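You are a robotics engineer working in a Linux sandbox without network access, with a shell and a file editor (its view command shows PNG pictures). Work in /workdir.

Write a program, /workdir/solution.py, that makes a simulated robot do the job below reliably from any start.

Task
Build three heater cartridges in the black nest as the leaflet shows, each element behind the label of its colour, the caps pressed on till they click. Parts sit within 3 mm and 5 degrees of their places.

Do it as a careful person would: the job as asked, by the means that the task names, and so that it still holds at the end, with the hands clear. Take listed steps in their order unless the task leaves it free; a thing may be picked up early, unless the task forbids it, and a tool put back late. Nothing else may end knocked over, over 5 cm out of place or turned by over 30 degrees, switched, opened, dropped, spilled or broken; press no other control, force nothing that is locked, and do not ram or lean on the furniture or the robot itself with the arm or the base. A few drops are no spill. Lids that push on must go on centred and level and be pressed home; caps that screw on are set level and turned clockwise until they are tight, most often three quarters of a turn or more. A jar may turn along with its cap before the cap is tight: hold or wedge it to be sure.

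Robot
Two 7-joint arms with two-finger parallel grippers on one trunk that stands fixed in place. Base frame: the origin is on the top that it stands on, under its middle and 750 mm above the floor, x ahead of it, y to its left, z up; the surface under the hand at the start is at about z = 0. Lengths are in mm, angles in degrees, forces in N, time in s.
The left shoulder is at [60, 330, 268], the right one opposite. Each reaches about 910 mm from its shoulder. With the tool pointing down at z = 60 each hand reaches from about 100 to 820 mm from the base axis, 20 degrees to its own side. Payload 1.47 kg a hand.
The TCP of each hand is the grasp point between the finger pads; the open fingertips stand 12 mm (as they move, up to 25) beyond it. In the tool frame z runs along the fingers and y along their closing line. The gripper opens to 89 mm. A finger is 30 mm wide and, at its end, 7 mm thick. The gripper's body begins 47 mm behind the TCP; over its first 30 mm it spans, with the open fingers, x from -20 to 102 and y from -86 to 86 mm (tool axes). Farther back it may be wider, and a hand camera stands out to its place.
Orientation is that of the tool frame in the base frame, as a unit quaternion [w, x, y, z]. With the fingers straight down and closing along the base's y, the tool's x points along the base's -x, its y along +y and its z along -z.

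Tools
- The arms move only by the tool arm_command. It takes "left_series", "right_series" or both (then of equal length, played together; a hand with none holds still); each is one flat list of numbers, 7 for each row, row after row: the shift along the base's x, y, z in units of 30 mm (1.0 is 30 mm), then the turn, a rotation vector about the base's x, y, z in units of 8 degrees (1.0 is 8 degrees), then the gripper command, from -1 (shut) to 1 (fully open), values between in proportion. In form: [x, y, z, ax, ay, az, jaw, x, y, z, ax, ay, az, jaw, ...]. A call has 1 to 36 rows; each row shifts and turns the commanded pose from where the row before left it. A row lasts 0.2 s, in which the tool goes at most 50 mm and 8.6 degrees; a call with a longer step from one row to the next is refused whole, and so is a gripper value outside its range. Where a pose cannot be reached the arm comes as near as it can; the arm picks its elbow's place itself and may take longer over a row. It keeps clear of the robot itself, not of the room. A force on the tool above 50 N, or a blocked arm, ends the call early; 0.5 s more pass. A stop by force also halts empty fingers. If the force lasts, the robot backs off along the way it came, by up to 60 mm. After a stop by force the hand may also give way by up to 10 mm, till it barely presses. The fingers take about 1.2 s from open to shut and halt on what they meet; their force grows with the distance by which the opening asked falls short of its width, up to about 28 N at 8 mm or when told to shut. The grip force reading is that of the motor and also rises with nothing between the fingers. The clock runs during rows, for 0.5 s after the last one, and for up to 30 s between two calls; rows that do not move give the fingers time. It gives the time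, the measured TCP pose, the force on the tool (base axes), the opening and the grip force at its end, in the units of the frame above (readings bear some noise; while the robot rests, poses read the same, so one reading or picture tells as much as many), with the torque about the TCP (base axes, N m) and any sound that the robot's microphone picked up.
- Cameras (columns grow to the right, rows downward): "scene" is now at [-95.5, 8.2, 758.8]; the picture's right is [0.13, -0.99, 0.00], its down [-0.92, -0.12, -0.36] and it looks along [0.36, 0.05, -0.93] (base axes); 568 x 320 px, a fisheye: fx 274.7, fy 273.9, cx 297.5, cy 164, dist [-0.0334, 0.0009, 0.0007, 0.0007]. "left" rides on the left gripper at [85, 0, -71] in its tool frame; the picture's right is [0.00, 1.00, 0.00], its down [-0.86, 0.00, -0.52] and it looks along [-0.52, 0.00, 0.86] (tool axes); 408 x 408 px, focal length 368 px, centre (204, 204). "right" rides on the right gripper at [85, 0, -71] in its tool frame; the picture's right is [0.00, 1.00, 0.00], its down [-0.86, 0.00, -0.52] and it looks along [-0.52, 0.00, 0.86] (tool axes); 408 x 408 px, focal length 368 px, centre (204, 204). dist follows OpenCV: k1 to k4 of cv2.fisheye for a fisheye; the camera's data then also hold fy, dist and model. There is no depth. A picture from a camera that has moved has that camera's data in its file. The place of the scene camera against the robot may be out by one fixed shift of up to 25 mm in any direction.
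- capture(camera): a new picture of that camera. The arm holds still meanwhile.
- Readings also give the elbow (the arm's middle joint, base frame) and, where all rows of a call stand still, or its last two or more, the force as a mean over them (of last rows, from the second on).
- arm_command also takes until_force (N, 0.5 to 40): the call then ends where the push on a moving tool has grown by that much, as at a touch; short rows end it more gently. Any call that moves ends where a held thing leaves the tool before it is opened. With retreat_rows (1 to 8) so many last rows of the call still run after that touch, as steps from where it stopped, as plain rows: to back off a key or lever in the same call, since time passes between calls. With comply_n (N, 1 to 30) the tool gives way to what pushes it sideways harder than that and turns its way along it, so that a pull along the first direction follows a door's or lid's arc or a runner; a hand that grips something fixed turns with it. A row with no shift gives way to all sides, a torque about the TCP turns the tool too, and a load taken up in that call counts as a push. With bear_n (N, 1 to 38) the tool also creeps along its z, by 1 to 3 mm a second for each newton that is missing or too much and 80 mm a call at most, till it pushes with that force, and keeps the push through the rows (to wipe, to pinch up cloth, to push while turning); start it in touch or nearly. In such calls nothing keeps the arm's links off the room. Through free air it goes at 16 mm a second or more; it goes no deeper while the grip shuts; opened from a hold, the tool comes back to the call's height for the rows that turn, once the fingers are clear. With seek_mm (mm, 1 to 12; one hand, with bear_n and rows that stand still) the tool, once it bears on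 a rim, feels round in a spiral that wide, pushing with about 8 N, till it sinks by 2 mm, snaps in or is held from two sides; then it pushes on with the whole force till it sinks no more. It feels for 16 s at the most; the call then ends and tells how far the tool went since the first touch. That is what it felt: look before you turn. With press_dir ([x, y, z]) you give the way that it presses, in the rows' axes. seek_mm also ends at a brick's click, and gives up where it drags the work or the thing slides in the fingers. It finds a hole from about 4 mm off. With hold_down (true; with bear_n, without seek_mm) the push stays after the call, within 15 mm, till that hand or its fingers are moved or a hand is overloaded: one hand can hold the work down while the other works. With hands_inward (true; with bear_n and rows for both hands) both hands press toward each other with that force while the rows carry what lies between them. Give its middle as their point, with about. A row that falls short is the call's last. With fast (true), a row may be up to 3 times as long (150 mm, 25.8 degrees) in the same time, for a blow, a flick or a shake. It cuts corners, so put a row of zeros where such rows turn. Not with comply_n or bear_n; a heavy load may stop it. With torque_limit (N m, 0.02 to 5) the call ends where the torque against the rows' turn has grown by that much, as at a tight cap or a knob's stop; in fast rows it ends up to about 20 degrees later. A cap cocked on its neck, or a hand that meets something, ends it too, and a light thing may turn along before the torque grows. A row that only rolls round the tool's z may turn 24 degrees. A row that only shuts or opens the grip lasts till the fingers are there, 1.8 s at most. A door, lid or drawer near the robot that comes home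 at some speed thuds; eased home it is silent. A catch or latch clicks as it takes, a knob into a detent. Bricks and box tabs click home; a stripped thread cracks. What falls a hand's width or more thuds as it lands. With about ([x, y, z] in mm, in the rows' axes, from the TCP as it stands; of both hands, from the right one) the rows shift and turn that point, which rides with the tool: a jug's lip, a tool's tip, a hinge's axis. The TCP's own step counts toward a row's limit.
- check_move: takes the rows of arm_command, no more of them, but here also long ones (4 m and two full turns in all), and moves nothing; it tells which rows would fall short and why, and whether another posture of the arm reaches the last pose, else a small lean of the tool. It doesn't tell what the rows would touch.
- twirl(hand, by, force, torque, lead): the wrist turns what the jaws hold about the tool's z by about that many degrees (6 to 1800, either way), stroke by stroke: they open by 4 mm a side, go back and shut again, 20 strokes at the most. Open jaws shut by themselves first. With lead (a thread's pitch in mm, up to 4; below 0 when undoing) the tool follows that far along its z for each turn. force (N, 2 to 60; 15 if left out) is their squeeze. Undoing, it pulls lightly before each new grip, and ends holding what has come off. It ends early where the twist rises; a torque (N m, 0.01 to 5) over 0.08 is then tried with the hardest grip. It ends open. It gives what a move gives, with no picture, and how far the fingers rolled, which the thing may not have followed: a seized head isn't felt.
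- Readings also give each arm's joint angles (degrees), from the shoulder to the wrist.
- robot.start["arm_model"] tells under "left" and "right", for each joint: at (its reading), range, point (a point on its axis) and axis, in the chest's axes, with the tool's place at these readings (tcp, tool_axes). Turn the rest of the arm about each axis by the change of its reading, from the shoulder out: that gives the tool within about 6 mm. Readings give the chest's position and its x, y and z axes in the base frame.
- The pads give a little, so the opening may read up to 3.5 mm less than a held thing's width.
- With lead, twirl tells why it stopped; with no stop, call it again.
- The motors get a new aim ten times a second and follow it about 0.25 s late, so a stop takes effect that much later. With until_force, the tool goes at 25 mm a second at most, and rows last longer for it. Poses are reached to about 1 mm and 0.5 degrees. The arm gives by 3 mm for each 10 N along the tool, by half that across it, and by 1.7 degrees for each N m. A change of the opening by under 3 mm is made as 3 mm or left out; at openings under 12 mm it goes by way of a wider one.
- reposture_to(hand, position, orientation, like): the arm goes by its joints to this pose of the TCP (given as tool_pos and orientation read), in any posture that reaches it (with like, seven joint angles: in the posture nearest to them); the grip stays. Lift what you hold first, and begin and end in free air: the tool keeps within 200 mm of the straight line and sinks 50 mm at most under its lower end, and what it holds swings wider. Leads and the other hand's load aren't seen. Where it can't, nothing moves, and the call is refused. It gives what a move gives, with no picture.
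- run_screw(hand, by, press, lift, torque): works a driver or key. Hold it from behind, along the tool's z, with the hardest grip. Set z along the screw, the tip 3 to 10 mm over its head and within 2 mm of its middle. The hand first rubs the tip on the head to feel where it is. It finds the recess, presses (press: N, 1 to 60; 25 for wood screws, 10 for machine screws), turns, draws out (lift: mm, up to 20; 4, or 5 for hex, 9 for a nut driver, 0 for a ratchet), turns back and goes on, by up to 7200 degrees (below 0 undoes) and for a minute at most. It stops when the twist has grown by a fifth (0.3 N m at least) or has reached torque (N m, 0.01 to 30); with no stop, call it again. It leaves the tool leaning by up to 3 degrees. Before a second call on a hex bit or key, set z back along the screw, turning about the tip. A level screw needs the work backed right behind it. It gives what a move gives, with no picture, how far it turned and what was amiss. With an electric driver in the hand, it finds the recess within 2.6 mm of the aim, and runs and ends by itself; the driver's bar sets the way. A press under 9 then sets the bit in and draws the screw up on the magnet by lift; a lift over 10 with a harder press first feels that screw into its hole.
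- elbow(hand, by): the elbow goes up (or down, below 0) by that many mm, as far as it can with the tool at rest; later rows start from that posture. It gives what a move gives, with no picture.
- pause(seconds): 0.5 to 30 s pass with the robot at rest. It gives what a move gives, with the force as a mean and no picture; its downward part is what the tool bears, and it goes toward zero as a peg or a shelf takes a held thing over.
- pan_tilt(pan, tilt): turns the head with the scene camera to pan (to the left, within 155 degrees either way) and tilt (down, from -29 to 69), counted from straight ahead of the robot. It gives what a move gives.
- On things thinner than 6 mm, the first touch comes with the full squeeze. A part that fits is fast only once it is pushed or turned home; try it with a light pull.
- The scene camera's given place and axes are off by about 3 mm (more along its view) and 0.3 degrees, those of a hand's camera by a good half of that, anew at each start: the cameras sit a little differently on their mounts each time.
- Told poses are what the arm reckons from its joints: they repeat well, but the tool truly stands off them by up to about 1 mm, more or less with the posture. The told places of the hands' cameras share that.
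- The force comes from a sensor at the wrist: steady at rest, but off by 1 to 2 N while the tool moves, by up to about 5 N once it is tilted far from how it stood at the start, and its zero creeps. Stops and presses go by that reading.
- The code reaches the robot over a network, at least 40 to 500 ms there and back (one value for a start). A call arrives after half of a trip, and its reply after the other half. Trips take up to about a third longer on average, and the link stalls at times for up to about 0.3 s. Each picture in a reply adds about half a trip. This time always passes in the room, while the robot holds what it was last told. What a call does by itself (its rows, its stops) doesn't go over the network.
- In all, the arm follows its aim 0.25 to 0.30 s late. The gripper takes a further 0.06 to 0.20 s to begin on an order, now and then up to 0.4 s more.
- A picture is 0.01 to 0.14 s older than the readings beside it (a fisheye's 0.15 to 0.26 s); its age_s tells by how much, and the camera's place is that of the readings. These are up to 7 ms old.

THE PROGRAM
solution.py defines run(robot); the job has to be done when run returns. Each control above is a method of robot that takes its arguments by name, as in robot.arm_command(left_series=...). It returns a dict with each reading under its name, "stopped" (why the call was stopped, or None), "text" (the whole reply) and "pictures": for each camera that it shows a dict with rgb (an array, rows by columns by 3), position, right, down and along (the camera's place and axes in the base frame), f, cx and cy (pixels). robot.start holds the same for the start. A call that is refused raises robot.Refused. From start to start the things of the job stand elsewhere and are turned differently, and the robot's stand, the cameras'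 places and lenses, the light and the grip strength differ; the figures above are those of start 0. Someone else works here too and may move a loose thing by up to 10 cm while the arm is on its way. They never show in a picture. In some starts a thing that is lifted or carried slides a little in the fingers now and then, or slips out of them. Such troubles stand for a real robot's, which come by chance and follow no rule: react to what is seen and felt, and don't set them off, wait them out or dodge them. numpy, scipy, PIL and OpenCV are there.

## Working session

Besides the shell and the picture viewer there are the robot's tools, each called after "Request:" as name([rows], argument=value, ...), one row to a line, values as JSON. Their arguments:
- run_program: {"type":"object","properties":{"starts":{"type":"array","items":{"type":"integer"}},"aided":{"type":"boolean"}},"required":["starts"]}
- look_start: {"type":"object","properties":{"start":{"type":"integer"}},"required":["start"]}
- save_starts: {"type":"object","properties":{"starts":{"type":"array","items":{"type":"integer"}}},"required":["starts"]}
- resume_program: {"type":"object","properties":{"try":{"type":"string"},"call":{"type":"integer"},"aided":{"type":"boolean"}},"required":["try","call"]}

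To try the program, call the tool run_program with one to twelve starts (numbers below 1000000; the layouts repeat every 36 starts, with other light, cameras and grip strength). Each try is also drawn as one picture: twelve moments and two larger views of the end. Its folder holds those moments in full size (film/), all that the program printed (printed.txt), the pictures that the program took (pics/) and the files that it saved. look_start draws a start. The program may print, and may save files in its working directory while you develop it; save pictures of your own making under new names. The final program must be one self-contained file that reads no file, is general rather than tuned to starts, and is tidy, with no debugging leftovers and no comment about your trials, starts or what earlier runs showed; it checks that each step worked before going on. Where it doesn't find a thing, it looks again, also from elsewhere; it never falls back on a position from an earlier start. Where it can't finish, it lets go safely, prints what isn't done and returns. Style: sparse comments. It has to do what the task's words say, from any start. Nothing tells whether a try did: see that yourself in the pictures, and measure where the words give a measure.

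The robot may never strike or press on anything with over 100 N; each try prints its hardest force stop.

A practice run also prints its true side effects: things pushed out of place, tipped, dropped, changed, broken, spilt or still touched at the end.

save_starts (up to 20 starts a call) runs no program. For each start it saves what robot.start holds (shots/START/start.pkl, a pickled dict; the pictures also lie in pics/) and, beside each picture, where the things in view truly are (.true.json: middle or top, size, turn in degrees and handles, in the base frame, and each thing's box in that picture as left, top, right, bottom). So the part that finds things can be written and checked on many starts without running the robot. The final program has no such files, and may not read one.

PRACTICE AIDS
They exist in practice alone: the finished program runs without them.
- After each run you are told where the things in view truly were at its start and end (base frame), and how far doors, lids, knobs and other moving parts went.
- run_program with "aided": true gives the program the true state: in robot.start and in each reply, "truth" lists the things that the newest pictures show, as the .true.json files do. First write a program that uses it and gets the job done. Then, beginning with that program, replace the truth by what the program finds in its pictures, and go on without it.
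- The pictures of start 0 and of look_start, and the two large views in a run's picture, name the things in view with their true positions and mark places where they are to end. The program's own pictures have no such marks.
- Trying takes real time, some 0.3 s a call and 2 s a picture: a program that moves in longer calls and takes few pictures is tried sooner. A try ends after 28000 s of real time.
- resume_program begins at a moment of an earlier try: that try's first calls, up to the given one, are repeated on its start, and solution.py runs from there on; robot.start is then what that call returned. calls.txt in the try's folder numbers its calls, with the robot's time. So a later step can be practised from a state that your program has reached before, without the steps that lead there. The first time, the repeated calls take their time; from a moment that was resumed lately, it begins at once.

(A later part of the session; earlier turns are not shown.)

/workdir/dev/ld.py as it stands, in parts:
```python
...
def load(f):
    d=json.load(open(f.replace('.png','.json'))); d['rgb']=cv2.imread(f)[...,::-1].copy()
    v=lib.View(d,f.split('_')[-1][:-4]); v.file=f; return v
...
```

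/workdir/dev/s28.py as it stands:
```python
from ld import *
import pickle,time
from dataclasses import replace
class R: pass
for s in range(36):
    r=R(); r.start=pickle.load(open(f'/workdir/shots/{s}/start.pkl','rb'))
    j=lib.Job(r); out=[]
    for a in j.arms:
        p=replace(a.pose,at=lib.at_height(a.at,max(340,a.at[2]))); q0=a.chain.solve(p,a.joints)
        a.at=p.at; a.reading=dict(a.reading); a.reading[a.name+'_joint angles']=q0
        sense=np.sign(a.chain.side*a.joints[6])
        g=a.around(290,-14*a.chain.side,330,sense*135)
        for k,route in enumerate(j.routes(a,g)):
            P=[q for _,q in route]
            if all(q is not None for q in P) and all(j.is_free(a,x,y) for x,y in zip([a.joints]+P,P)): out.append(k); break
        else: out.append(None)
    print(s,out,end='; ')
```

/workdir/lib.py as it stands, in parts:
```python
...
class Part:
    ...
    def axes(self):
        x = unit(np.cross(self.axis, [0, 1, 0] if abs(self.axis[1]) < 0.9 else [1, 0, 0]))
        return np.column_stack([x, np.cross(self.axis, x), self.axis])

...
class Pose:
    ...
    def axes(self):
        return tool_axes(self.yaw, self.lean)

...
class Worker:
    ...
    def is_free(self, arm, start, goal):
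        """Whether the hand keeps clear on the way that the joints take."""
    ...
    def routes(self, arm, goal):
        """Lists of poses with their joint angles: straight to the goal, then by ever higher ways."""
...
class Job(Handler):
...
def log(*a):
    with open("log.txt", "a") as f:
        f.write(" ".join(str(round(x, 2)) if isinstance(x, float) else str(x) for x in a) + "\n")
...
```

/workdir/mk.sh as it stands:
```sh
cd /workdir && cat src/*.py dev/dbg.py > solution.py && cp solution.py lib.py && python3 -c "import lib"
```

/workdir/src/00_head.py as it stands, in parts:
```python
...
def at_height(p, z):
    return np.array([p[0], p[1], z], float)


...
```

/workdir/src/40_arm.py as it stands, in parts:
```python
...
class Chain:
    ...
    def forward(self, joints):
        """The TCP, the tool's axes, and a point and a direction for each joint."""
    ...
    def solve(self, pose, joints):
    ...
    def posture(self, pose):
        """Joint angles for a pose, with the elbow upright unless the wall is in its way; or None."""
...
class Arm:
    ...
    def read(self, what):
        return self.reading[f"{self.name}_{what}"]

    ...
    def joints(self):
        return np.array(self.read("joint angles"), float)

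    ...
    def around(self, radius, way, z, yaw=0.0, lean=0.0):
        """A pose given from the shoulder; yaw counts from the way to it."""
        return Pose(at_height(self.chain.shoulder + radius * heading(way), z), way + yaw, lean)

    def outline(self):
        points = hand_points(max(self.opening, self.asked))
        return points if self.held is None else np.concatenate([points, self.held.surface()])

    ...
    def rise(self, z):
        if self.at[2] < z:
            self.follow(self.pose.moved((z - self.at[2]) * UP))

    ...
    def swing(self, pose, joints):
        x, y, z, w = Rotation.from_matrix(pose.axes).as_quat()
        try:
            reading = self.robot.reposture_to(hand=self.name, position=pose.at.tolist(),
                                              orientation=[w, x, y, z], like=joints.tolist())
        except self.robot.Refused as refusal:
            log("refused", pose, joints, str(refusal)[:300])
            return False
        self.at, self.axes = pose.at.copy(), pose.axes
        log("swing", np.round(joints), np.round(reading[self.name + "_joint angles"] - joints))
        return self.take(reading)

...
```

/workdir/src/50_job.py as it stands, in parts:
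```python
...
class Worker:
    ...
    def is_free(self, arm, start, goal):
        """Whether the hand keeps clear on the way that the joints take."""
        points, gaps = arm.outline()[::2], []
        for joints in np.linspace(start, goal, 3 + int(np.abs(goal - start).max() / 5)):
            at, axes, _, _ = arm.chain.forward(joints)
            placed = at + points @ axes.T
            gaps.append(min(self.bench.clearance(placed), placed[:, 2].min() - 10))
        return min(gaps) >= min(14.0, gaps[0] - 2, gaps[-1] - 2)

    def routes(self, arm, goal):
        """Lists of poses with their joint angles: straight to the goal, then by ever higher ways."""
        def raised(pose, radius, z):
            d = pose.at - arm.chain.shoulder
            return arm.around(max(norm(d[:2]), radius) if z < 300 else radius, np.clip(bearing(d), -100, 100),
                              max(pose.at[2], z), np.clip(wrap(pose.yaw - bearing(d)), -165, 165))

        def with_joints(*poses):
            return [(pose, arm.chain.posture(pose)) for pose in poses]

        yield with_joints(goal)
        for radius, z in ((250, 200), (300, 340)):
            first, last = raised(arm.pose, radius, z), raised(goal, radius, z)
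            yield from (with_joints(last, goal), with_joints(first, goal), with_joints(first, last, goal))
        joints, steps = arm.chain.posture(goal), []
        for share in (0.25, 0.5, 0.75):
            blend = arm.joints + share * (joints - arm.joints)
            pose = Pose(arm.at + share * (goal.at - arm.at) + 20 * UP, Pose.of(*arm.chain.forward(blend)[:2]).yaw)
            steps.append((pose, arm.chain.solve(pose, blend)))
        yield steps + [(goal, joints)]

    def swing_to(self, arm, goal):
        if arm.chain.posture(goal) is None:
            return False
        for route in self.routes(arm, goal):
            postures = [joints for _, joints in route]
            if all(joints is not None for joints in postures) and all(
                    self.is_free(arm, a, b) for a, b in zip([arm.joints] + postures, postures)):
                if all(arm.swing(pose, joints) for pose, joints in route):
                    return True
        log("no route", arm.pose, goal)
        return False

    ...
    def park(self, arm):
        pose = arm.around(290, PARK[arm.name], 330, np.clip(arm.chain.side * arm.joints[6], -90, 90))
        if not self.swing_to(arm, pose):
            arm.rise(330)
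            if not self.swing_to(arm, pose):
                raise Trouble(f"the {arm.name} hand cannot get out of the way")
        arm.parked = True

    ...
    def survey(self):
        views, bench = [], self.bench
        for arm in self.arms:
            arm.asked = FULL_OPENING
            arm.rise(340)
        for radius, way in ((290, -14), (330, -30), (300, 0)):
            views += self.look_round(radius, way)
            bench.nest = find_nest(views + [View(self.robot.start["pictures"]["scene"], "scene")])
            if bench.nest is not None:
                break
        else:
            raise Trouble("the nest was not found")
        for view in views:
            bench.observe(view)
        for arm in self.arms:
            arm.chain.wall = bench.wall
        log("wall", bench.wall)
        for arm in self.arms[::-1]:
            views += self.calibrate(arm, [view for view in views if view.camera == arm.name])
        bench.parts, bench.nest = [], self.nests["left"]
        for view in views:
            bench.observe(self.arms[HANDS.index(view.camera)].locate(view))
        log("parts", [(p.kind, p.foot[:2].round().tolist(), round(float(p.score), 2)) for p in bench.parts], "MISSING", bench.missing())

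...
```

```bash
cd /workdir/dev && cat > s28b.py <<'E'
from ld import *
import pickle,time
from dataclasses import replace
class R: pass
for s,k in ((12,0),(28,1)):
    r=R(); r.start=pickle.load(open(f'/workdir/shots/{s}/start.pkl','rb'))
    j=lib.Job(r); a=j.arms[k]
    p=replace(a.pose,at=lib.at_height(a.at,max(340,a.at[2]))); q0=a.chain.solve(p,a.joints)
    a.at=p.at; a.reading=dict(a.reading); a.reading[a.name+'_joint angles']=q0
    g=a.around(290,-14*a.chain.side,330,np.sign(a.chain.side*a.joints[6])*135)
    route=list(j.routes(a,g))[-1]; prev=q0
    for pose,q in route:
        print(pose, None if q is None else (q.round(), j.is_free(a,prev,q), a.chain.forward(q)[2][3].round()));prev=q if q is not None else prev
E
python3 s28b.py
```

```text
Pose(at=array([450.  , 293.39, 357.5 ]), yaw=179.60710688621424, lean=0.0) None
Pose(at=array([413.79, 282.17, 355.  ]), yaw=189.13818330251397, lean=0.0) None
Pose(at=array([377.59, 270.96, 352.5 ]), yaw=204.90472809969003, lean=0.0) (array([ -30.,  -36.,   28.,  124.,   16.,   89., -162.]), False, array([-42., 241., 533.]))
Pose(at=array([341.39, 259.74, 330.  ]), yaw=np.float64(-149.0), lean=0.0) (array([  14.,  -37.,   -0.,  133.,   -0.,   84., -135.]), True, array([-70., 362., 533.]))
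Pose(at=array([ 497.52, -312.81,  357.5 ]), yaw=184.4769166262398, lean=0.0) None
Pose(at=array([ 445.44, -295.12,  355.  ]), yaw=175.456677239282, lean=0.0) None
Pose(at=array([ 393.36, -277.43,  352.5 ]), yaw=157.83408073066417, lean=0.0) (array([ -27.,  -31.,   26.,  122.,   13.,   87., -163.]), False, array([ -29., -260.,  543.]))
Pose(at=array([ 341.29, -259.74,  330.  ]), yaw=np.float64(149.0), lean=0.0) (array([  14.,  -37.,    0.,  133.,    0.,   84., -135.]), True, array([ -70., -363.,  534.]))
```

```bash
cd /workdir && python3 - <<'E'
def sub(f,a,b,n=1):
    s=open(f).read(); assert a in s,(f,a); open(f,'w').write(s.replace(a,b,n))
s=open('src/50_job.py').read()
a=s.index("        joints, steps = arm.chain.posture(goal), []"); b=s.index("    def swing_to")
open('src/50_job.py','w').write(s[:a]+"\n"+s[b:])
sub('src/50_job.py','((250, 200), (300, 340))','((250, 200), (300, 380))')
sub('src/50_job.py','''        points, gaps = arm.outline()[::2], []
''','''        points, gaps = arm.outline()[::2], []
        lowest = min(arm.chain.forward(joints)[0][2] for joints in (start, goal)) - 50
''')
sub('src/50_job.py','''placed = at + points @ axes.T''','''placed = at_height(at, max(at[2], lowest)) + points @ axes.T''')
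sub('src/50_job.py','arm.rise(340)','arm.rise(380)')
sub('src/50_job.py','arm.rise(330)','arm.rise(380)')
E
sh mk.sh; cd dev; sed -i 's/340/380/' s28.py; python3 s28.py | tr ';' '\n' | grep -v "0, 0"
```

```text
 12 [2, 0]
 28 [0, 2]
 
```

Request:
run_program(starts=[12,28,33], aided=true)

```text
start 12: the program ran to its end; ended at 747 s after 451 calls; force stops 0; side effects: none; picture: runs/014_start12/film.png
truly, at the start (base frame, mm): cartridge barrel middle [204.0, 269.0, 26.0], turned 146.0 degrees; red heater element middle [377.0, 257.0, 33.0], turned 39.0 degrees; wick tube middle [395.0, -3.0, 20.0], turned 150.0 degrees; silicone seal middle [67.0, -149.0, 4.0], turned 54.0 degrees; cartridge barrel middle [385.0, 190.0, 26.0], turned -7.0 degrees; yellow heater element middle [395.0, 425.0, 33.0], turned -120.0 degrees; wick tube middle [443.0, -184.0, 20.0], turned -148.0 degrees; silicone seal middle [235.0, -291.0, 4.0], turned 18.0 degrees; cartridge barrel middle [444.0, 105.0, 26.0], turned -72.0 degrees; blue heater element middle [193.0, 376.0, 33.0], turned 129.0 degrees; wick tube middle [181.0, 132.0, 20.0], turned 24.0 degrees; end cap middle [232.0, -162.0, 8.0], turned -91.0 degrees; end cap middle [187.0, -70.0, 8.0], turned -38.0 degrees; end cap middle [369.0, -190.0, 8.0], turned -68.0 degrees; leaflet middle [621.0, 21.0, 133.0], turned -88.0 degrees; stock carton middle [647.0, -400.0, 50.0], turned -87.0 degrees
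truly, at the end (base frame, mm): cartridge barrel middle [297.0, 58.0, 32.0], turned 114.0 degrees; red heater element middle [296.0, 182.0, 43.0], turned 20.0 degrees; wick tube middle [296.0, 121.0, 35.0], turned 163.0 degrees; cartridge barrel middle [297.0, 181.0, 32.0], turned -16.0 degrees; yellow heater element middle [296.0, 120.0, 43.0], turned 159.0 degrees; cartridge barrel middle [296.0, 120.0, 32.0], turned -76.0 degrees; blue heater element middle [297.0, 58.0, 43.0], turned 79.0 degrees; wick tube middle [296.0, 182.0, 35.0], turned 43.0 degrees; end cap middle [297.0, 58.0, 59.0], turned -76.0 degrees; end cap middle [296.0, 120.0, 59.0], turned -34.0 degrees; end cap middle [297.0, 181.0, 59.0], turned -28.0 degrees; stock carton middle [647.0, -400.0, 50.0], turned -87.0 degrees
All three cartridges are built.

start 28: the program ran to its end; ended at 957 s after 443 calls; force stops 0; side effects: none; picture: runs/014_start28/film.png
truly, at the start (base frame, mm): cartridge barrel middle [109.0, 69.0, 26.0], turned 164.0 degrees; red heater element middle [173.0, 230.0, 33.0], turned 177.0 degrees; wick tube middle [109.0, -253.0, 20.0], turned -55.0 degrees; silicone seal middle [210.0, -143.0, 4.0], turned -164.0 degrees; cartridge barrel middle [348.0, 213.0, 26.0], turned -9.0 degrees; yellow heater element middle [221.0, 354.0, 33.0], turned -50.0 degrees; wick tube middle [374.0, 85.0, 20.0], turned 14.0 degrees; silicone seal middle [192.0, -203.0, 4.0], turned 5.0 degrees; cartridge barrel middle [326.0, -31.0, 26.0], turned 180.0 degrees; blue heater element middle [239.0, 269.0, 33.0], turned -95.0 degrees; silicone seal middle [387.0, -195.0, 4.0], turned -70.0 degrees; end cap middle [248.0, -217.0, 8.0], turned -125.0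 degrees; end cap middle [330.0, -209.0, 8.0], turned -76.0 degrees; end cap middle [236.0, -304.0, 8.0], turned -98.0 degrees; stock carton middle [597.0, -500.0, 50.0], turned -87.0 degrees; leaflet middle [565.0, -7.0, 133.0], turned -88.0 degrees
truly, at the end (base frame, mm): red heater element middle [247.0, 83.0, 43.0], turned 169.0 degrees; cartridge barrel middle [247.0, 83.0, 32.0], turned -38.0 degrees; yellow heater element middle [248.0, 19.0, 43.0], turned -116.0 degrees; wick tube middle [247.0, 83.0, 35.0], turned -9.0 degrees; cartridge barrel middle [247.0, 19.0, 32.0], turned 175.0 degrees; end cap middle [247.0, -42.0, 59.0], turned -99.0 degrees; end cap middle [247.0, 19.0, 59.0], turned -38.0 degrees; end cap middle [247.0, 83.0, 59.0], turned -41.0 degrees; stock carton middle [597.0, -500.0, 50.0], turned -87.0 degrees
All three cartridges are built.

start 33: the program ran to its end; ended at 732 s after 415 calls; force stops 0; side effects: none; picture: runs/014_start33/film.png
truly, at the start (base frame, mm): cartridge barrel middle [390.0, 101.0, 26.0], turned -126.0 degrees; red heater element middle [327.0, 380.0, 33.0], turned -105.0 degrees; wick tube middle [202.0, 239.0, 20.0], turned -8.0 degrees; silicone seal middle [427.0, -55.0, 4.0], turned 78.0 degrees; cartridge barrel middle [471.0, 198.0, 26.0], turned 4.0 degrees; yellow heater element middle [347.0, 277.0, 33.0], turned -109.0 degrees; wick tube middle [343.0, -247.0, 20.0], turned 69.0 degrees; silicone seal middle [139.0, -280.0, 4.0], turned -16.0 degrees; cartridge barrel middle [242.0, -16.0, 26.0], turned 151.0 degrees; blue heater element middle [289.0, 308.0, 33.0], turned 17.0 degrees; wick tube middle [214.0, 106.0, 20.0], turned -42.0 degrees; silicone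 seal middle [421.0, 27.0, 4.0], turned -45.0 degrees; end cap middle [94.0, -157.0, 8.0], turned -83.0 degrees; end cap middle [233.0, -108.0, 8.0], turned -113.0 degrees; end cap middle [403.0, -217.0, 8.0], turned -96.0 degrees; leaflet middle [621.0, 36.0, 133.0], turned -89.0 degrees
truly, at the end (base frame, mm): cartridge barrel middle [298.0, 182.0, 32.0], turned -121.0 degrees; red heater element middle [297.0, 183.0, 43.0], turned -146.0 degrees; wick tube middle [297.0, 120.0, 35.0], turned -53.0 degrees; silicone seal middle [297.0, 120.0, 59.0], turned 83.0 degrees; cartridge barrel middle [297.0, 57.0, 32.0], turned -25.0 degrees; yellow heater element middle [297.0, 120.0, 43.0], turned -144.0 degrees; wick tube middle [296.0, 57.0, 35.0], turned 98.0 degrees; silicone seal middle [139.0, -280.0, 4.0], turned -16.0 degrees; cartridge barrel middle [297.0, 120.0, 32.0], turned 179.0 degrees; blue heater element middle [296.0, 57.0, 43.0], turned -19.0 degrees; wick tube middle [298.0, 183.0, 35.0], turned -30.0 degrees; silicone seal middle [298.0, 183.0, 59.0], turned -56.0 degrees; end cap middle [94.0, -157.0, 8.0], turned -83.0 degrees; end cap middle [233.0, -108.0, 8.0], turned -113.0 degrees; end cap middle [403.0, -217.0, 8.0], turned -96.0 degrees; stock carton middle [647.0, -400.0, 50.0], turned -87.0 degrees
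Stopped: too many attempts failed
Not done: still to be fitted are 1 x seal, 3 x cap
```

```bash
cd /workdir && cat > dev/sm.sh <<'E'
#!/bin/sh
# key events of a run's log
grep -E "^(pick|confirm by|STOP|SEEK|TOUCH|PRESS|SEATED|DROPPED|looked|aside|set down|TROUBLE|no route|refused|check|parts|mouth|in hand|held|real|Traceback)|heard|left the|slip" $1/log.txt | sed -e 's/np.float64//g' -e 's/  */ /g' | cut -c1-${2:-150}
E
chmod +x dev/sm.sh; grep capture runs/014_start33/log.txt | cut -c1-600; dev/sm.sh runs/014_start33 | head -120
```

```text
capture ['stopped', 'text', 'taken', 'truth', 'pictures']
parts [('red', [327.0, 380.0], 0.62), ('wick', [343.0, -248.0], 0.8), ('cap', [403.0, -217.0], 0.77), ('seal', [138.0, -281.0], 0.76), ('barrel', [241
pick barrel upright [390.09 100.83 0. ] left -34.76 0 cost 29.85 back 45
held [-0.07 0. 54.18] [ 0. 0. -1.] seen [-0.36 -0.02 0. ] 0.75
in hand [ 0.12 -0.02 0. ] 0.76 0.75 w 32.0
STOP barrel [ 0.27 -0.41 22.42] tips 51.91
SEEK barrel [ 0.1 -0.26 5.74] tips 35.21
SEATED? barrel barrel [ -0.61 0.85 -18. ] 0.79 stem 0.42 0.0 filled 0.23
pick barrel upright [241.33 -15.47 0. ] left -92.3 0 cost 29.16 back 45
held [-0.01 0. 54.52] [ 0. 0. -1.] seen [-0.16 -0.08 -0. ] 0.75
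in hand [-0.02 -0.04 0. ] 0.71 0.75 w 32.0
STOP barrel [-0.12 -0.17 6.18] tips 36.01
SEATED? barrel barrel [ 0.66 0.07 -18. ] 0.84 stem 0.45 0.0 filled 0.26
pick barrel upright [471.12 198.91 0. ] left -152.67 0 cost 35.18 back 20
held [ 0.19 0. 54.08] [ 0. 0. -1.] seen [-0.22 0.01 0. ] 0.75
in hand [ 0.03 -0.02 0. ] 0.79 0.75 w 31.6
STOP barrel [ 0.33 -0.21 6.02] tips 35.39
SEATED? barrel barrel [ 0.54 -0.52 -18. ] 0.68 stem 0.36 0.0 filled 0.22
pick blue upright [288.86 307.28 0. ] left -5.64 0 cost 23.33 back 45
held [ 0.41 0. 77.27] [ 0. 0. -1.] seen [ 0.13 -0.27 0. ] 0.59
in hand [ 0.01 0.3 -0. ] 0.7 0.59 w 8.0
STOP blue [ 0.77 -0.16 9.93] tips 62.18
SEATED? blue barrel [ 0.01 0.24 -18. ] 0.68 stem 0.95 1.0 filled 0.19
pick red upright [327.41 380.13 0. ] left 10.64 0 cost 22.0 back 45
held [ 0.13 0. 77.15] [-0. 0. -1.] seen [ 0.48 -0.19 0. ] 0.7
in hand [-0.31 0.17 0. ] 0.67 0.7 w 8.0
STOP red [ 0.84 -0.71 9.95] tips 62.08
SEATED? red barrel [ -0.03 0.32 -18. ] 0.71 stem 0.9 1.0 filled 0.18
pick yellow upright [346.78 277.86 0. ] left -10.29 0 cost 22.77 back 45
held [ 0.73 0. 77.11] [-0. 0. -1.] seen [-1.23 0.13 0. ] 0.75
in hand [1.32 0.02 0. ] 0.78 0.75 w 8.0
aside Pose(at=array([397.44, 179.66, 77.11]), yaw=-24.0, lean=0.08262425148534866) upright [398.01 179.41 33. ]
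set down at 0.09
pick yellow upright [398.01 179.41 0. ] left -24.0 0 cost 25.92 back 45
held [ 0.32 0. 76.75] [-0. 0. -1.] seen [-1.11 0.19 0. ] 0.82
in hand [ 1.28 0. -0. ] 0.74 0.82 w 8.0
aside Pose(at=array([397.85, 179.48, 76.75]), yaw=-24.0, lean=0.10581075370451097) upright [398.01 179.41 33. ]
set down at 0.15
pick yellow upright [398.01 179.41 0. ] left -24.0 0 cost 25.92 back 45
held [ 0.5 0. 76.74] [-0. 0. -1.] seen [-0.15 0.17 0. ] 0.71
in hand [0.36 0.04 0. ] 0.76 0.71 w 8.0
STOP yellow [ 0.43 0.18 10.06] tips 61.78
SEATED? yellow barrel [ 0.28 0.29 -18. ] 0.74 stem 1.0 1.0 filled 0.22
pick wick upright [213.12 106.34 0. ] left -10.59 0 cost 28.3 back 45
held [ 0.08 0. 53.21] [-0. 0. -1.] seen [ 0.34 -2.59 -0. ] 0.41
in hand [-0.93 0.47 -0. ] 0.41 0.41 w 19.6
STOP wick [ 0.37 0. 73.29] tips 101.32
SEEK wick [ 0.06 -0.12 44.1 ] tips 72.13
STOP wick [-0.13 -0.14 37.19] tips 65.23
SEEK wick [ 0.14 2.49 29.99] tips 58.03
SEATED? wick barrel [ -0.13 0.73 -18. ] 0.61 stem 0.95 1.0 filled 0.82
pick wick upright [ 342.87 -247.63 0. ] right 16.25 0 cost 29.88 back 45
held [-0.24 0. 53.6 ] [-0. 0. -1.] seen [ 0.08 -2.22 0. ] 0.47
in hand [-0.02 0.08 0. ] 0.46 0.47 w 19.6
STOP wick [ 0.72 0.32 73.3 ] tips 101.72
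SEEK wick [ 1.34 0.65 57.5 ] tips 85.93
STOP wick [-0.07 0.13 57.3 ] tips 85.73
SEEK wick [-0.57 1.23 51.1 ] tips 79.53
SEEK wick [-0.19 1.21 29.8 ] tips 58.23
SEATED? wick barrel [ -0.93 -1.06 -18. ] 0.69 stem 1.0 1.0 filled 0.99
pick wick upright [200.76 239.1 -0. ] left 12.18 15 cost 59.71 back 45
held [ 6.79 0. 52.11] [-0.26 0. -0.97] seen [-0.38 -2.2 0. ] 0.45
aside Pose(at=array([311.83, 329.9 , 52.11]), yaw=0.0, lean=14.88639416934718) upright [305. 329.9 20. ]
set down at -0.01
pick wick upright [305. 329.9 0. ] left 0.0 0 cost 20.92 back 45
held [ 0.22 0. 53.07] [ 0. 0. -1.] seen [-0.18 2.28 -0. ] 0.46
in hand [-0.15 0.01 0. ] 0.45 0.46 w 19.6
STOP wick [ 0.61 0.15 73.33] tips 101.21
SEEK wick [-0.18 -0.2 65.13] tips 93.02
STOP wick [ 0.67 -0.24 64.13] tips 92.02
SEEK wick [ 0.35 0.07 30.23] tips 58.12
SEATED? wick barrel [ -0.11 1.26 -18. ] 0.7 stem 0.85 1.0 filled 0.81
pick seal upright [420.33 26.36 0. ] left -40.11 0 cost 29.96 back 45
held [-0.56 0. 26.64] [ 0. 0. -1.] seen [-0.11 -0.8 0. ] 0.6
in hand [-0.03 0.01 -0. ] 0.64 0.6 w 22.8
STOP seal [ 0.26 0.19 66.06] tips 67.62
STOP seal [ 0.18 -0.24 56.26] tips 57.82
TOUCH 62.9
pick seal upright [426.68 -56.38 -0. ] left -46.49 0 cost 32.77 back 45
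held [ 0.18 0. 26.23] [ 0. 0. -1.] seen [ 0.12 -0.75 0. ] 0.62
in hand [0.01 0.04 0. ] 0.63 0.62 w 22.8
STOP seal [-0.06 0.03 66.37] tips 67.52
STOP seal [ 0.25 -0.07 57.07] tips 58.22
TOUCH 63.0
pick seal upright [ 137.26 -280.48 0. ] right 32.71 30 cost 81.5 back 45
check right hand would fall short: row 5 (row 5: the arm would meet the robot's body; short by 22.0 mm and 0.0 degrees; no clear posture reaches the l
pick seal upright [ 138.35 -280.22 -0. ] right 47.48 36 cost 86.07 back 45
check right hand would fall short: row 5 (row 5: the arm would meet the robot's body; short by 18.0 mm and 0.0 degrees; no clear posture reaches the l
pick seal upright [ 138.28 -280.49 -0. ] right 17.36 36 cost 86.41 back 45
check right hand would fall short: row 5 (row 5: the arm would meet the robot's body; short by 28.0 mm and 0.0 degrees; no clear posture reaches the l
pick seal upright [ 138. -280.29 0. ] right 2.57 30 cost 104.68 back 45
refused Pose(at=array([ 142.82, -280.07, 112.33]), yaw=2.565616860582864, lean=30) [ 15.62 -45.3 -0.21 172.93 6.34 81.82 10.42] it found no way there;
refused Pose(at=array([ 142.82, -280.07, 112.33]), yaw=2.565616860582864, lean=30) [ 15.62 -45.3 -0.21 172.93 6.34 81.82 10.42] it found no way there;
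refused Pose(at=array([ 142.82, -280.07, 112.33]), yaw=2.565616860582864, lean=30) [ 15.62 -45.3 -0.21 172.93 6.34 81.82 10.42] it found no way there;
refused Pose(at=array([ 142.82, -280.07, 112.33]), yaw=2.565616860582864, lean=30) [ 15.62 -45.3 -0.21 172.93 6.34 81.82 10.42] it found no way there;
refused Pose(at=array([ 142.82, -280.07, 112.33]), yaw=2.565616860582864, lean=30) [ 15.62 -45.3 -0.21 172.93 6.34 81.82 10.42] it found no way there;
refused Pose(at=array([ 142.82, -280.07, 112.33]), yaw=2.565616860582864, lean=30) [ 15.62 -45.3 -0.21 172.93 6.34 81.82 10.42] it found no way there;
refused Pose(at=array([ 142.82, -280.07, 112.33]), yaw=2.565616860582864, lean=30) [ 15.62 -45.3 -0.21 172.93 6.34 81.82 10.42] it found no way there;
no route Pose(at=array([ 316.78, -174.98, 380. ]), yaw=2.5656168605828498, lean=0.0) Pose(at=array([ 142.82, -280.07, 112.33]), yaw=2.565616860582864,
pick seal upright [ 138. -280.29 0. ] right 62.57 30 cost 105.4 back 45
refused Pose(at=array([ 140.22, -276. , 112.33]), yaw=62.565616860582864, lean=30) [ 49.58 -45.31 0.21 172.94 -6.31 81.84 -10.36] it found no way ther
refused Pose(at=array([ 140.22, -276. , 112.33]), yaw=62.565616860582864, lean=30) [ 49.58 -45.31 0.21 172.94 -6.31 81.84 -10.36] it found no way ther
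refused Pose(at=array([ 140.22, -276. , 112.33]), yaw=62.565616860582864, lean=30) [ 49.58 -45.31 0.21 172.94 -6.31 81.84 -10.36] it found no way ther
refused Pose(at=array([ 140.22, -276. , 112.33]), yaw=62.565616860582864, lean=30) [ 49.58 -45.31 0.21 172.94 -6.31 81.84 -10.36] it found no way ther
refused Pose(at=array([ 140.22, -276. , 112.33]), yaw=62.565616860582864, lean=30) [ 49.58 -45.31 0.21 172.94 -6.31 81.84 -10.36] it found no way ther
refused Pose(at=array([ 140.22, -276. , 112.33]), yaw=62.565616860582864, lean=30) [ 49.58 -45.31 0.21 172.94 -6.31 81.84 -10.36] it found no way ther
refused Pose(at=array([ 140.22, -276. , 112.33]), yaw=62.565616860582864, lean=30) [ 49.58 -45.31 0.21 172.94 -6.31 81.84 -10.36] it found no way ther
no route Pose(at=array([ 308.72, -162.36, 380. ]), yaw=62.56561686058285, lean=0.0) Pose(at=array([ 140.22, -276. , 112.33]), yaw=62.565616860582864, 
pick seal upright [ 138. -280.29 0. ] right 77.57 36 cost 115.66 back 45
refused Pose(at=array([ 141.31, -265.25, 106.91]), yaw=77.56561686058286, lean=36) [ 60.61 -34.6 0.29 169.83 -9.75 79.72 -11.99] it found no way there
refused Pose(at=array([ 141.31, -265.25, 106.91]), yaw=77.56561686058286, lean=36) [ 60.61 -34.6 0.29 169.83 -9.75 79.72 -11.99] it found no way there
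refused Pose(at=array([ 141.31, -265.25, 106.91]), yaw=77.56561686058286, lean=36) [ 60.61 -34.6 0.29 169.83 -9.75 79.72 -11.99] it found no way there
refused Pose(at=array([ 141.31, -265.25, 106.91]), yaw=77.56561686058286, lean=36) [ 60.61 -34.6 0.29 169.83 -9.75 79.72 -11.99] it found no way there
refused Pose(at=array([ 141.31, -265.25, 106.91]), yaw=77.56561686058286, lean=36) [ 60.61 -34.6 0.29 169.83 -9.75 79.72 -11.99] it found no way there
refused Pose(at=array([ 141.31, -265.25, 106.91]), yaw=77.56561686058286, lean=36) [ 60.61 -34.6 0.29 169.83 -9.75 79.72 -11.99] it found no way there
refused Pose(at=array([ 141.31, -265.25, 106.91]), yaw=77.56561686058286, lean=36) [ 60.61 -34.6 0.29 169.83 -9.75 79.72 -11.99] it found no way there
no route Pose(at=array([ 294.54, -143.04, 380. ]), yaw=77.56561686058288, lean=0.0) Pose(at=array([ 141.31, -265.25, 106.91]), yaw=77.56561686058286, 
pick seal upright [ 138. -280.29 0. ] right -12.43 36 cost 116.28 back 45
refused Pose(at=array([ 153.03, -283.6 , 106.91]), yaw=-12.434383139417136, lean=36) [ 4.58 -34.58 -0.29 169.82 9.79 79.71 12.04] it found no way ther
refused Pose(at=array([ 153.03, -283.6 , 106.91]), yaw=-12.434383139417136, lean=36) [ 4.58 -34.58 -0.29 169.82 9.79 79.71 12.04] it found no way ther
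refused Pose(at=array([ 153.03, -283.6 , 106.91]), yaw=-12.434383139417136, lean=36) [ 4.58 -34.58 -0.29 169.82 9.79 79.71 12.04] it found no way ther
```

```bash
cd /workdir && for s in 12 28; do echo == $s; dev/sm.sh runs/014_start$s 110 | grep -vE "^(held|SEATED|in hand|set down|refused)" | sed -e 's/upright//' -e 's/cost.*//' -e 's/Pose(at=array//' -e 's/yaw=.*//' -e 's/tips.*//' | tr '\n' ';' | cut -c1-4200; echo; grep real runs/014_start$s/log.txt; done
```

```text
== 12
parts [('yellow', [395.0, 427.0], 0.67), ('barrel', [204.0, 268.0], 0.81), ('blue', [193.0, 375.0], 0.61), ('c;pick barrel  [384.39 190.79 0. ] left -83.21 0 ;STOP barrel [ 0.22 -0.35 6.08] ;pick barrel  [444.22 107.02 0. ] left -60.12 0 ;STOP barrel [ 0.29 -0.55 5.7 ] ;pick barrel  [203.92 267.89 0. ] left -8.31 15 ;aside ([310.58, 329.9 , 53.27]), ;pick barrel  [305. 329.9 0. ] left 0.0 0 ;STOP barrel [-0.25 0.06 22.66] ;SEEK barrel [-0.58 0.28 6.06] ;pick red  [377.28 257.11 0. ] left -12.92 0 ;STOP red [ 0.85 -0.44 9.82] ;pick yellow  [395.38 426.73 0. ] left 16.1 0 ;STOP yellow [ 0.19 -0.39 10.37] ;pick blue  [192.59 375.4 0. ] left 18.94 15 ;aside ([301.41, 399.12, 75.78]), ;pick blue  [295.51 397.43 0. ] left 16.0 0 ;aside ([200.14, 42.58, 76.56]), ;pick blue  [200.28 42.29 0. ] left -64.0 0 ;STOP blue [ 1.17 -0.96 10.02] ;pick wick  [181. 130.93 -0. ] left -58.69 0 ;STOP wick [ 0.15 0.06 67.38] ;STOP wick [-0.01 -0.23 59.68] ;SEEK wick [ 0.31 -0.11 29.58] ;pick wick  [395.42 -3.49 0. ] left -44.83 0 ;STOP wick [-0.55 0.07 64.95] ;STOP wick [ 0.24 0.06 48.15] ;SEEK wick [-5.8 2.86 31.45] ;pick wick  [ 443.14 -183.22 0. ] right 50.97 0 ;STOP wick [-0.01 -0.11 73.12] ;SEEK wick [-0.26 0.15 32.82] ;STOP wick [ 0.21 0.2 30.62] ;pick seal  [ 303.84 -187.84 0. ] right 15.26 0 ;looked at [ 304.44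 -187.77 4. ] [('seal', '', [278.0, -237.0], 0.75), ('cap', 'upright', [369.0, -190.0;pick seal  [ 277.8 -236.57 0. ] right 23.24 0 ;STOP seal [-0.29 -0.35 66.15] ;STOP seal [ 0.2 0.31 57.35] ;TOUCH 63.3;pick seal  [ 235.6 -290.73 -0. ] right 12.64 12 ;aside ([ 290.8 , -263.92, 29.09]), ;pick seal  [ 295.51 -262.57 0. ] right 16.0 0 ;STOP seal [ 0.49 -0.01 74.02] ;SEEK seal [-0.31 0.19 56.72] ;TOUCH 63.3;pick seal  [ 66.19 -149.51 0. ] right 58.04 12 ;no route ([ 41.52, -30.67, 380. ]), ;pick seal  [ 66.19 -149.51 0. ] right 28.04 15 ;no route ([ -1.4, -82.3, 309.1]), ;pick seal  [ 66.19 -149.51 0. ] right 13.04 21 ;aside ([101.58, -88.65, 30.53]), ;pick seal  [102.54 -88.82 0. ] right -10.0 0 ;STOP seal [-0.2 0.01 65.93] ;STOP seal [-0.13 0.25 57.23] ;TOUCH 63.1;pick cap  [ 232.81 -162.55 0. ] right 44.11 0 ;no route ([ 207.4, -173.2, 164.2]), ;pick cap  [ 232.81 -162.55 0. ] right 74.11 0 ;no route ([ 249.9, -183.2, 198.6]), ;pick cap  [ 232.81 -162.55 0. ] right 104.11 0 ;mouth cap  0.98 0.0;mouth barrel  0.98 0.31;STOP cap [-0.08 -0.01 60.9 ] ;STOP cap [ 0.28 0.78 56.5 ] ;SEEK cap [-0.05 1.3 50.9 ] ;TOUCH 68.2;right at [297.7 59.9 91.6] err [ 0.3 1. -1.8] F [-5.9, -7.7, 24.6] w 18.0 3.0 t 655.2 heard: snap | hardest pr;PRESS 25.0 66.4 [-5.9, -7.7, 24.6] True;pick cap  [187.85 -70.94 0. ] right 63.74 0 ;mouth cap  0.98 0.0;mouth barrel  0.98 0.31;STOP cap [-0.23 -0.67 59.34] ;STOP cap [ 0.2 1.25 56.14] ;SEEK cap [ 2.18 -1.15 53.04] ;TOUCH 68.1;PRESS 25.0 67.6 [-6.9, -9.7, 25.8] False;right at [297.3 122.1 91.6] err [ 0.3 0.3 -1.2] F [-7.4, -12.6, 35.7] w 14.0 7.5 t 708.0 heard: snap | hardest;PRESS 38.0 66.42 [-7.4, -12.6, 35.7] True;pick cap  [ 369.48 -189.51 -0. ] right 24.43 0 ;mouth cap  0.98 0.01;mouth barrel  0.98 0.29;STOP cap [-0.05 -0.36 60.44] ;STOP cap [ 0.18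 0.44 52.24] ;TOUCH 68.5;PRESS 25.0 67.6 [-4.8, -9.2, 24.5] False;right at [297.1 184.7 91.6] err [-0.3 1.1 -1.2] F [-7.7, -15.6, 38.5] w 16.8 3.1 t 742.7 heard: snap | hardest;PRESS 38.0 66.4 [-7.7, -15.6, 38.5] True;right at [296.2 182. 100.5] err [ -0.9 -2.7 -24.5] F [-0.6, 0.3, -0.8] w 15.2 0.0 t 743.7 hardest press of bas;real 2268.32;

real 2268.32
== 28
parts [('blue', [239.0, 269.0], 0.74), ('barrel', [347.0, 213.0], 0.76), ('yellow', [220.0, 354.0], 0.66), ('w;pick barrel  [347.07 212.67 0. ] left -22.24 0 ;STOP barrel [0.31 0.14 6.31] ;pick barrel  [325.97 -29.66 0. ] left -23.51 0 ;STOP barrel [ 0.22 -0.57 6.47] ;pick barrel  [108.52 69.88 0. ] left 10.58 0 ;STOP barrel [0.42 0.28 6.18] ;pick blue  [238.59 268.46 0. ] left -19.03 6 ;aside ([297.77, 261.89, 76.92]), ;pick blue  [295.41 262.57 0. ] left -16.0 0 ;STOP blue [ 0.13 -0.53 10.14] ;pick yellow  [220.37 354.99 0. ] left 8.82 12 ;aside ([306.86, 364.81, 76.55]), ;pick yellow  [302.52 364.2 0. ] left 8.0 0 ;aside ([146.27, 64.29, 76.95]), ;pick yellow  [146.42 63.8 0. ] left -72.0 0 ;STOP yellow [ 0.48 -0.89 9.91] ;pick red  [173.04 229.77 0. ] left -41.57 15 ;aside ([273.03, 196.92, 76.12]), ;pick red  [267.67 200.27 0. ] left -32.0 0 ;STOP red [ 0.01 -0.27 10.15] ;pick wick  [374.63 85. 0. ] left -37.91 0 ;STOP wick [ 0.4 0.19 73.7 ] ;SEEK wick [-1.79 1.22 30.3 ] ;pick wick  [ 108.41 -253.09 0. ] right 57.73 27 ;aside ([ 313.52, -294.26, 50.77]), ;pick wick  [ 302.52 -295.8 0. ] right 8.0 0 ;STOP wick [-0.17 0.91 73.16] ;SEEK wick [ 0.93 0.93 30.36] ;pick wick  [82.93 -0.45 0. ] right -19.0 27 ;aside ([126.14, 45.75, 50.24]), ;pick wick  [124.15 34.48 0. ] right 65.0 0 ;STOP wick [ 0.25 0.74 73.26] ;SEEK wick [ 0.02 -0.73 30.36] ;pick seal  [ 208.72 -144.48 0. ] right 36.25 0 ;looked at [ 209.69 -142.94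 4. ] [('seal', '', [192.0, -203.0], 0.93), ('cap', 'upright', [249.0, -216.0;pick seal  [164.3 -66.05 0. ] right 188.41 0 ;STOP seal [ 0.4 -0.11 66.16] ;STOP seal [-0.08 0.02 56.66] ;TOUCH 62.8;pick seal  [ 387.68 -193.92 0. ] right 187.53 0 ;STOP seal [-0.2 -0.13 65.97] ;STOP seal [-0.01 0.41 56.47] ;TOUCH 62.9;pick seal  [ 192.29 -202.71 0. ] right 13.85 12 ;aside ([ 134.05, -101.69, 29.14]), ;pick seal  [135.61 -96.89 0. ] right 72.0 0 ;STOP seal [ 0.11 -0.11 73.23] ;SEEK seal [ 0.15 -0.48 56.63] ;TOUCH 63.3;pick cap  [ 249.25 -216.41 0. ] right 30.94 0 ;mouth cap  0.95 0.01;mouth barrel  0.95 0.15;mouth cap lying 0.32 0.39;mouth cap lying 0.32 0.36;mouth cap  0.8 0.04;mouth cap lying 0.59 0.36;mouth cap lying 0.58 0.3;mouth barrel  0.81 0.12;STOP cap [ 0.09 0.34 60.26] ;STOP cap [ 0.57 0.65 52.16] ;TOUCH 68.0;right at [248.1 -39.7 91.4] err [ 1.3 1.8 -1.8] F [-3.2, -4.6, 24.2] w 17.7 0.8 t 825.8 heard: snap;PRESS 25.0 66.2 [-3.2, -4.6, 24.2] True;pick cap  [ 330.22 -209.16 0. ] right 24.07 0 ;mouth cap  0.98 0.0;mouth barrel  0.98 0.28;STOP cap [-0.01 0.15 60.07] ;STOP cap [ 0.47 1.27 52.47] ;TOUCH 67.9;PRESS 25.0 67.1 [-4.1, -7.0, 25.1] False;right at [247.2 22.2 91. ] err [-0.8 0.6 -1.3] F [-6.0, -9.2, 33.3] w 20.1 0.1 t 873.4 heard: snap;PRESS 38.0 65.82 [-6.0, -9.2, 33.3] True;pick cap  [ 236.25 -303.54 0. ] right 8.5 12 ;mouth cap  0.93 0.0;mouth cap lying 0.37 0.38;mouth cap lying 0.35 0.28;mouth barrel  0.94 0.12;aside ([ 297.38, -296.52, 28.51]), ;pick cap  [ 302.52 -295.8 0. ] right 8.0 0 ;mouth cap  0.98 0.0;mouth barrel  0.98 0.27;STOP cap [-0.02 -0.07 61.44] ;STOP cap [-0.01 1.06 52.04] ;TOUCH 68.0;right at [248.1 83.8 91.7] err [ 0.7 0.8 -1.5] F [-2.5, -8.9, 24.7] w 17.1 1.5 t 951.0 heard: snap;PRESS 25.0 66.5 [-2.5, -8.9, 24.7] True;real 2587.41;

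real 2587.41
```

```bash
cd /workdir && grep -h "hardest" runs/014_start12/log.txt | cut -c1-330 | head -4; grep -h -E "^refused|^no route" runs/014_start12/log.txt | sed 's/  */ /g' | cut -c1-330 | uniq | head; grep -h "^check" runs/014_start33/log.txt | head -1; grep -n "^pick\|^no route\|^looked" runs/014_start33/log.txt | tail -22 | cut -c1-110 | grep pick; grep -h -o "| [a-z].*" runs/014_start*/log.txt | cut -c1-60 | sed 's/[0-9.]*//g' | sort | uniq -c
```

```text
right at [  6.7 -85.  332.7] err [-9.89 -1.1   6.9 ] F [-0.6, -0.4, -0.3] w 16.4 0.0 t 495.8 the right forearm leant on something, up to 64 N | hardest press of base, trunk or arm so far: 56 N | stops so far: 3 | stopped (right hand): the arm was blocked; the commanded pose is now the measured one
right at [ 33.9 -31.6 379.9] err [-0.05 -0.37 -0.1 ] F [-0.4, -0.4, -0.2] w 16.4 0.0 t 497.5 hardest press of base, trunk or arm so far: 56 N | stops so far: 3
right at [ -0.8 -93.7 310.7] err [-46.03  66.97 188.96] F [-0.4, -0.1, -0.5] w 16.4 0.0 t 498.9 the right upper arm leant on something, up to 41 N | hardest press of base, trunk or arm so far: 56 N | stops so far: 4 | stopped (right hand): the arm was blocked; the commanded pose is now the measured one
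right at [  7.5 -34.2 380.5] err [-0.41  0.46  0.5 ] F [-0.3, -0.3, -0.2] w 16.4 0.1 t 500.3 the right upper arm leant on something, up to 13 N | hardest press of base, trunk or arm so far: 56 N | stops so far: 4
refused Pose(at=array([ 50.41, -174.79, 122.9 ]), yaw=58.03793311960504, lean=12) [ 23.81 -92.12 56.29 168.33 51.97 109.42 -25.7 ] it found no way there; nothing moved
no route Pose(at=array([ 41.52, -30.67, 380. ]), yaw=58.03793311960504, lean=0.0) Pose(at=array([ 50.41, -174.79, 122.9 ]), yaw=58.03793311960504, lean=12)
no route Pose(at=array([ -1.4, -82.3, 309.1]), yaw=36.251655150264114, lean=7.245136861098413) Pose(at=array([ 45.23, -160.67, 121.74]), yaw=28.037933119605043, lean=15)
no route Pose(at=array([ 207.4, -173.2, 164.2]), yaw=45.024943742226085, lean=0.952512468483029) Pose(at=array([ 200.5 , -193.88, 125. ]), yaw=44.11380405794833, lean=0)
no route Pose(at=array([ 249.9, -183.2, 198.6]), yaw=73.99005896952889, lean=0.6178473473267893) Pose(at=array([ 220.49, -205.84, 125. ]), yaw=74.11380405794833, lean=0)
check right hand would fall short: row 5 (row 5: the arm would meet the robot's body; short by 22.0 mm and 0.0 degrees; no clear posture reaches the last pose from here; it does with the tool turned by [-2.0, -14.0, 5.0] degrees about the base axes)
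417:pick seal upright [426.68 -56.38  -0.  ] left -46.49 0 cost 32.77 back 45
448:pick seal upright [ 137.26 -280.48    0.  ] right 32.71 30 cost 81.5 back 45
456:pick seal upright [ 138.35 -280.22   -0.  ] right 47.48 36 cost 86.07 back 45
462:pick seal upright [ 138.28 -280.49   -0.  ] right 17.36 36 cost 86.41 back 45
468:pick seal upright [ 138.   -280.29    0.  ] right 2.57 30 cost 104.68 back 45
493:pick seal upright [ 138.   -280.29    0.  ] right 62.57 30 cost 105.4 back 45
518:pick seal upright [ 138.   -280.29    0.  ] right 77.57 36 cost 115.66 back 45
543:pick seal upright [ 138.   -280.29    0.  ] right -12.43 36 cost 116.28 back 45
568:pick seal upright [ 138.   -280.29    0.  ] right 32.57 30 cost 76.35 back 45
574:pick seal upright [ 138.3  -280.43    0.  ] right 47.39 36 cost 86.25 back 45
580:pick seal upright [ 138.12 -280.54    0.  ] right 17.39 36 cost 86.6 back 45
586:pick seal upright [ 138.33 -280.58    0.  ] right 2.3 30 cost 103.78 back 45
611:pick seal upright [ 138.33 -280.58    0.  ] right 62.3 30 cost 104.5 back 45
636:pick seal upright [ 138.33 -280.58    0.  ] right 77.3 36 cost 115.67 back 45
661:pick seal upright [ 138.33 -280.58    0.  ] right 32.3 30 cost 76.22 back 45
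     19 | hardest press of base, trunk or arm so far:  N | stops 
      8 | hardest press of base, trunk or arm so far:  N | stops s
      7 | stopped in row  (left hand): it sank and bears again, or 
      7 | stopped in row  (right hand): it sank and bears again, or
     83 | stops so far: 
      2 | stops so far:  | stopped (right hand): the arm was blocke
      6 | stops so far:  | stopped in row  (right hand): the forc
      2 | stops so far:  | stopped in row  (right hand): the force
      1 | stops so far:  | stopped in row  (right hand): the held
```

```bash
cd /workdir && python3 - <<'E'
import re
for s in (12,28):
    L=open(f'runs/014_start{s}/log.txt').read().split('\n'); last=0; out=[]
    for k,l in enumerate(L):
        m=re.search(r' t ([\d.]+)',l)
        if m and ' at [' in l:
            t=float(m.group(1))
            if t-last>7: out.append((round(t-last),L[k-2][:14],L[k-1][:10]))
            last=t
    print(out)
E
sed -n 1,3p runs/014_start12/calls.txt | cut -c1-200
```

```text
[(9, 'left at [296.9', 'STOP barre'), (7, 'left at [296.7', 'STOP wick '), (15, 'left at [297.8', 'STOP wick '), (12, 'right at [296.', 'STOP wick '), (18, 'right at [298.', 'STOP cap ['), (17, 'right at [297.', 'STOP cap [')]
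[(9, 'pick barrel up', 'swing [ 22'), (14, 'left at [246.6', 'STOP wick '), (12, 'right at [247.', 'STOP wick '), (11, 'right at [247.', 'STOP wick '), (10, 'pick seal upri', 'swing [  6')]
1 1.8 s arm_command
2 3.6 s arm_command
3 7.0 s reposture_to
```

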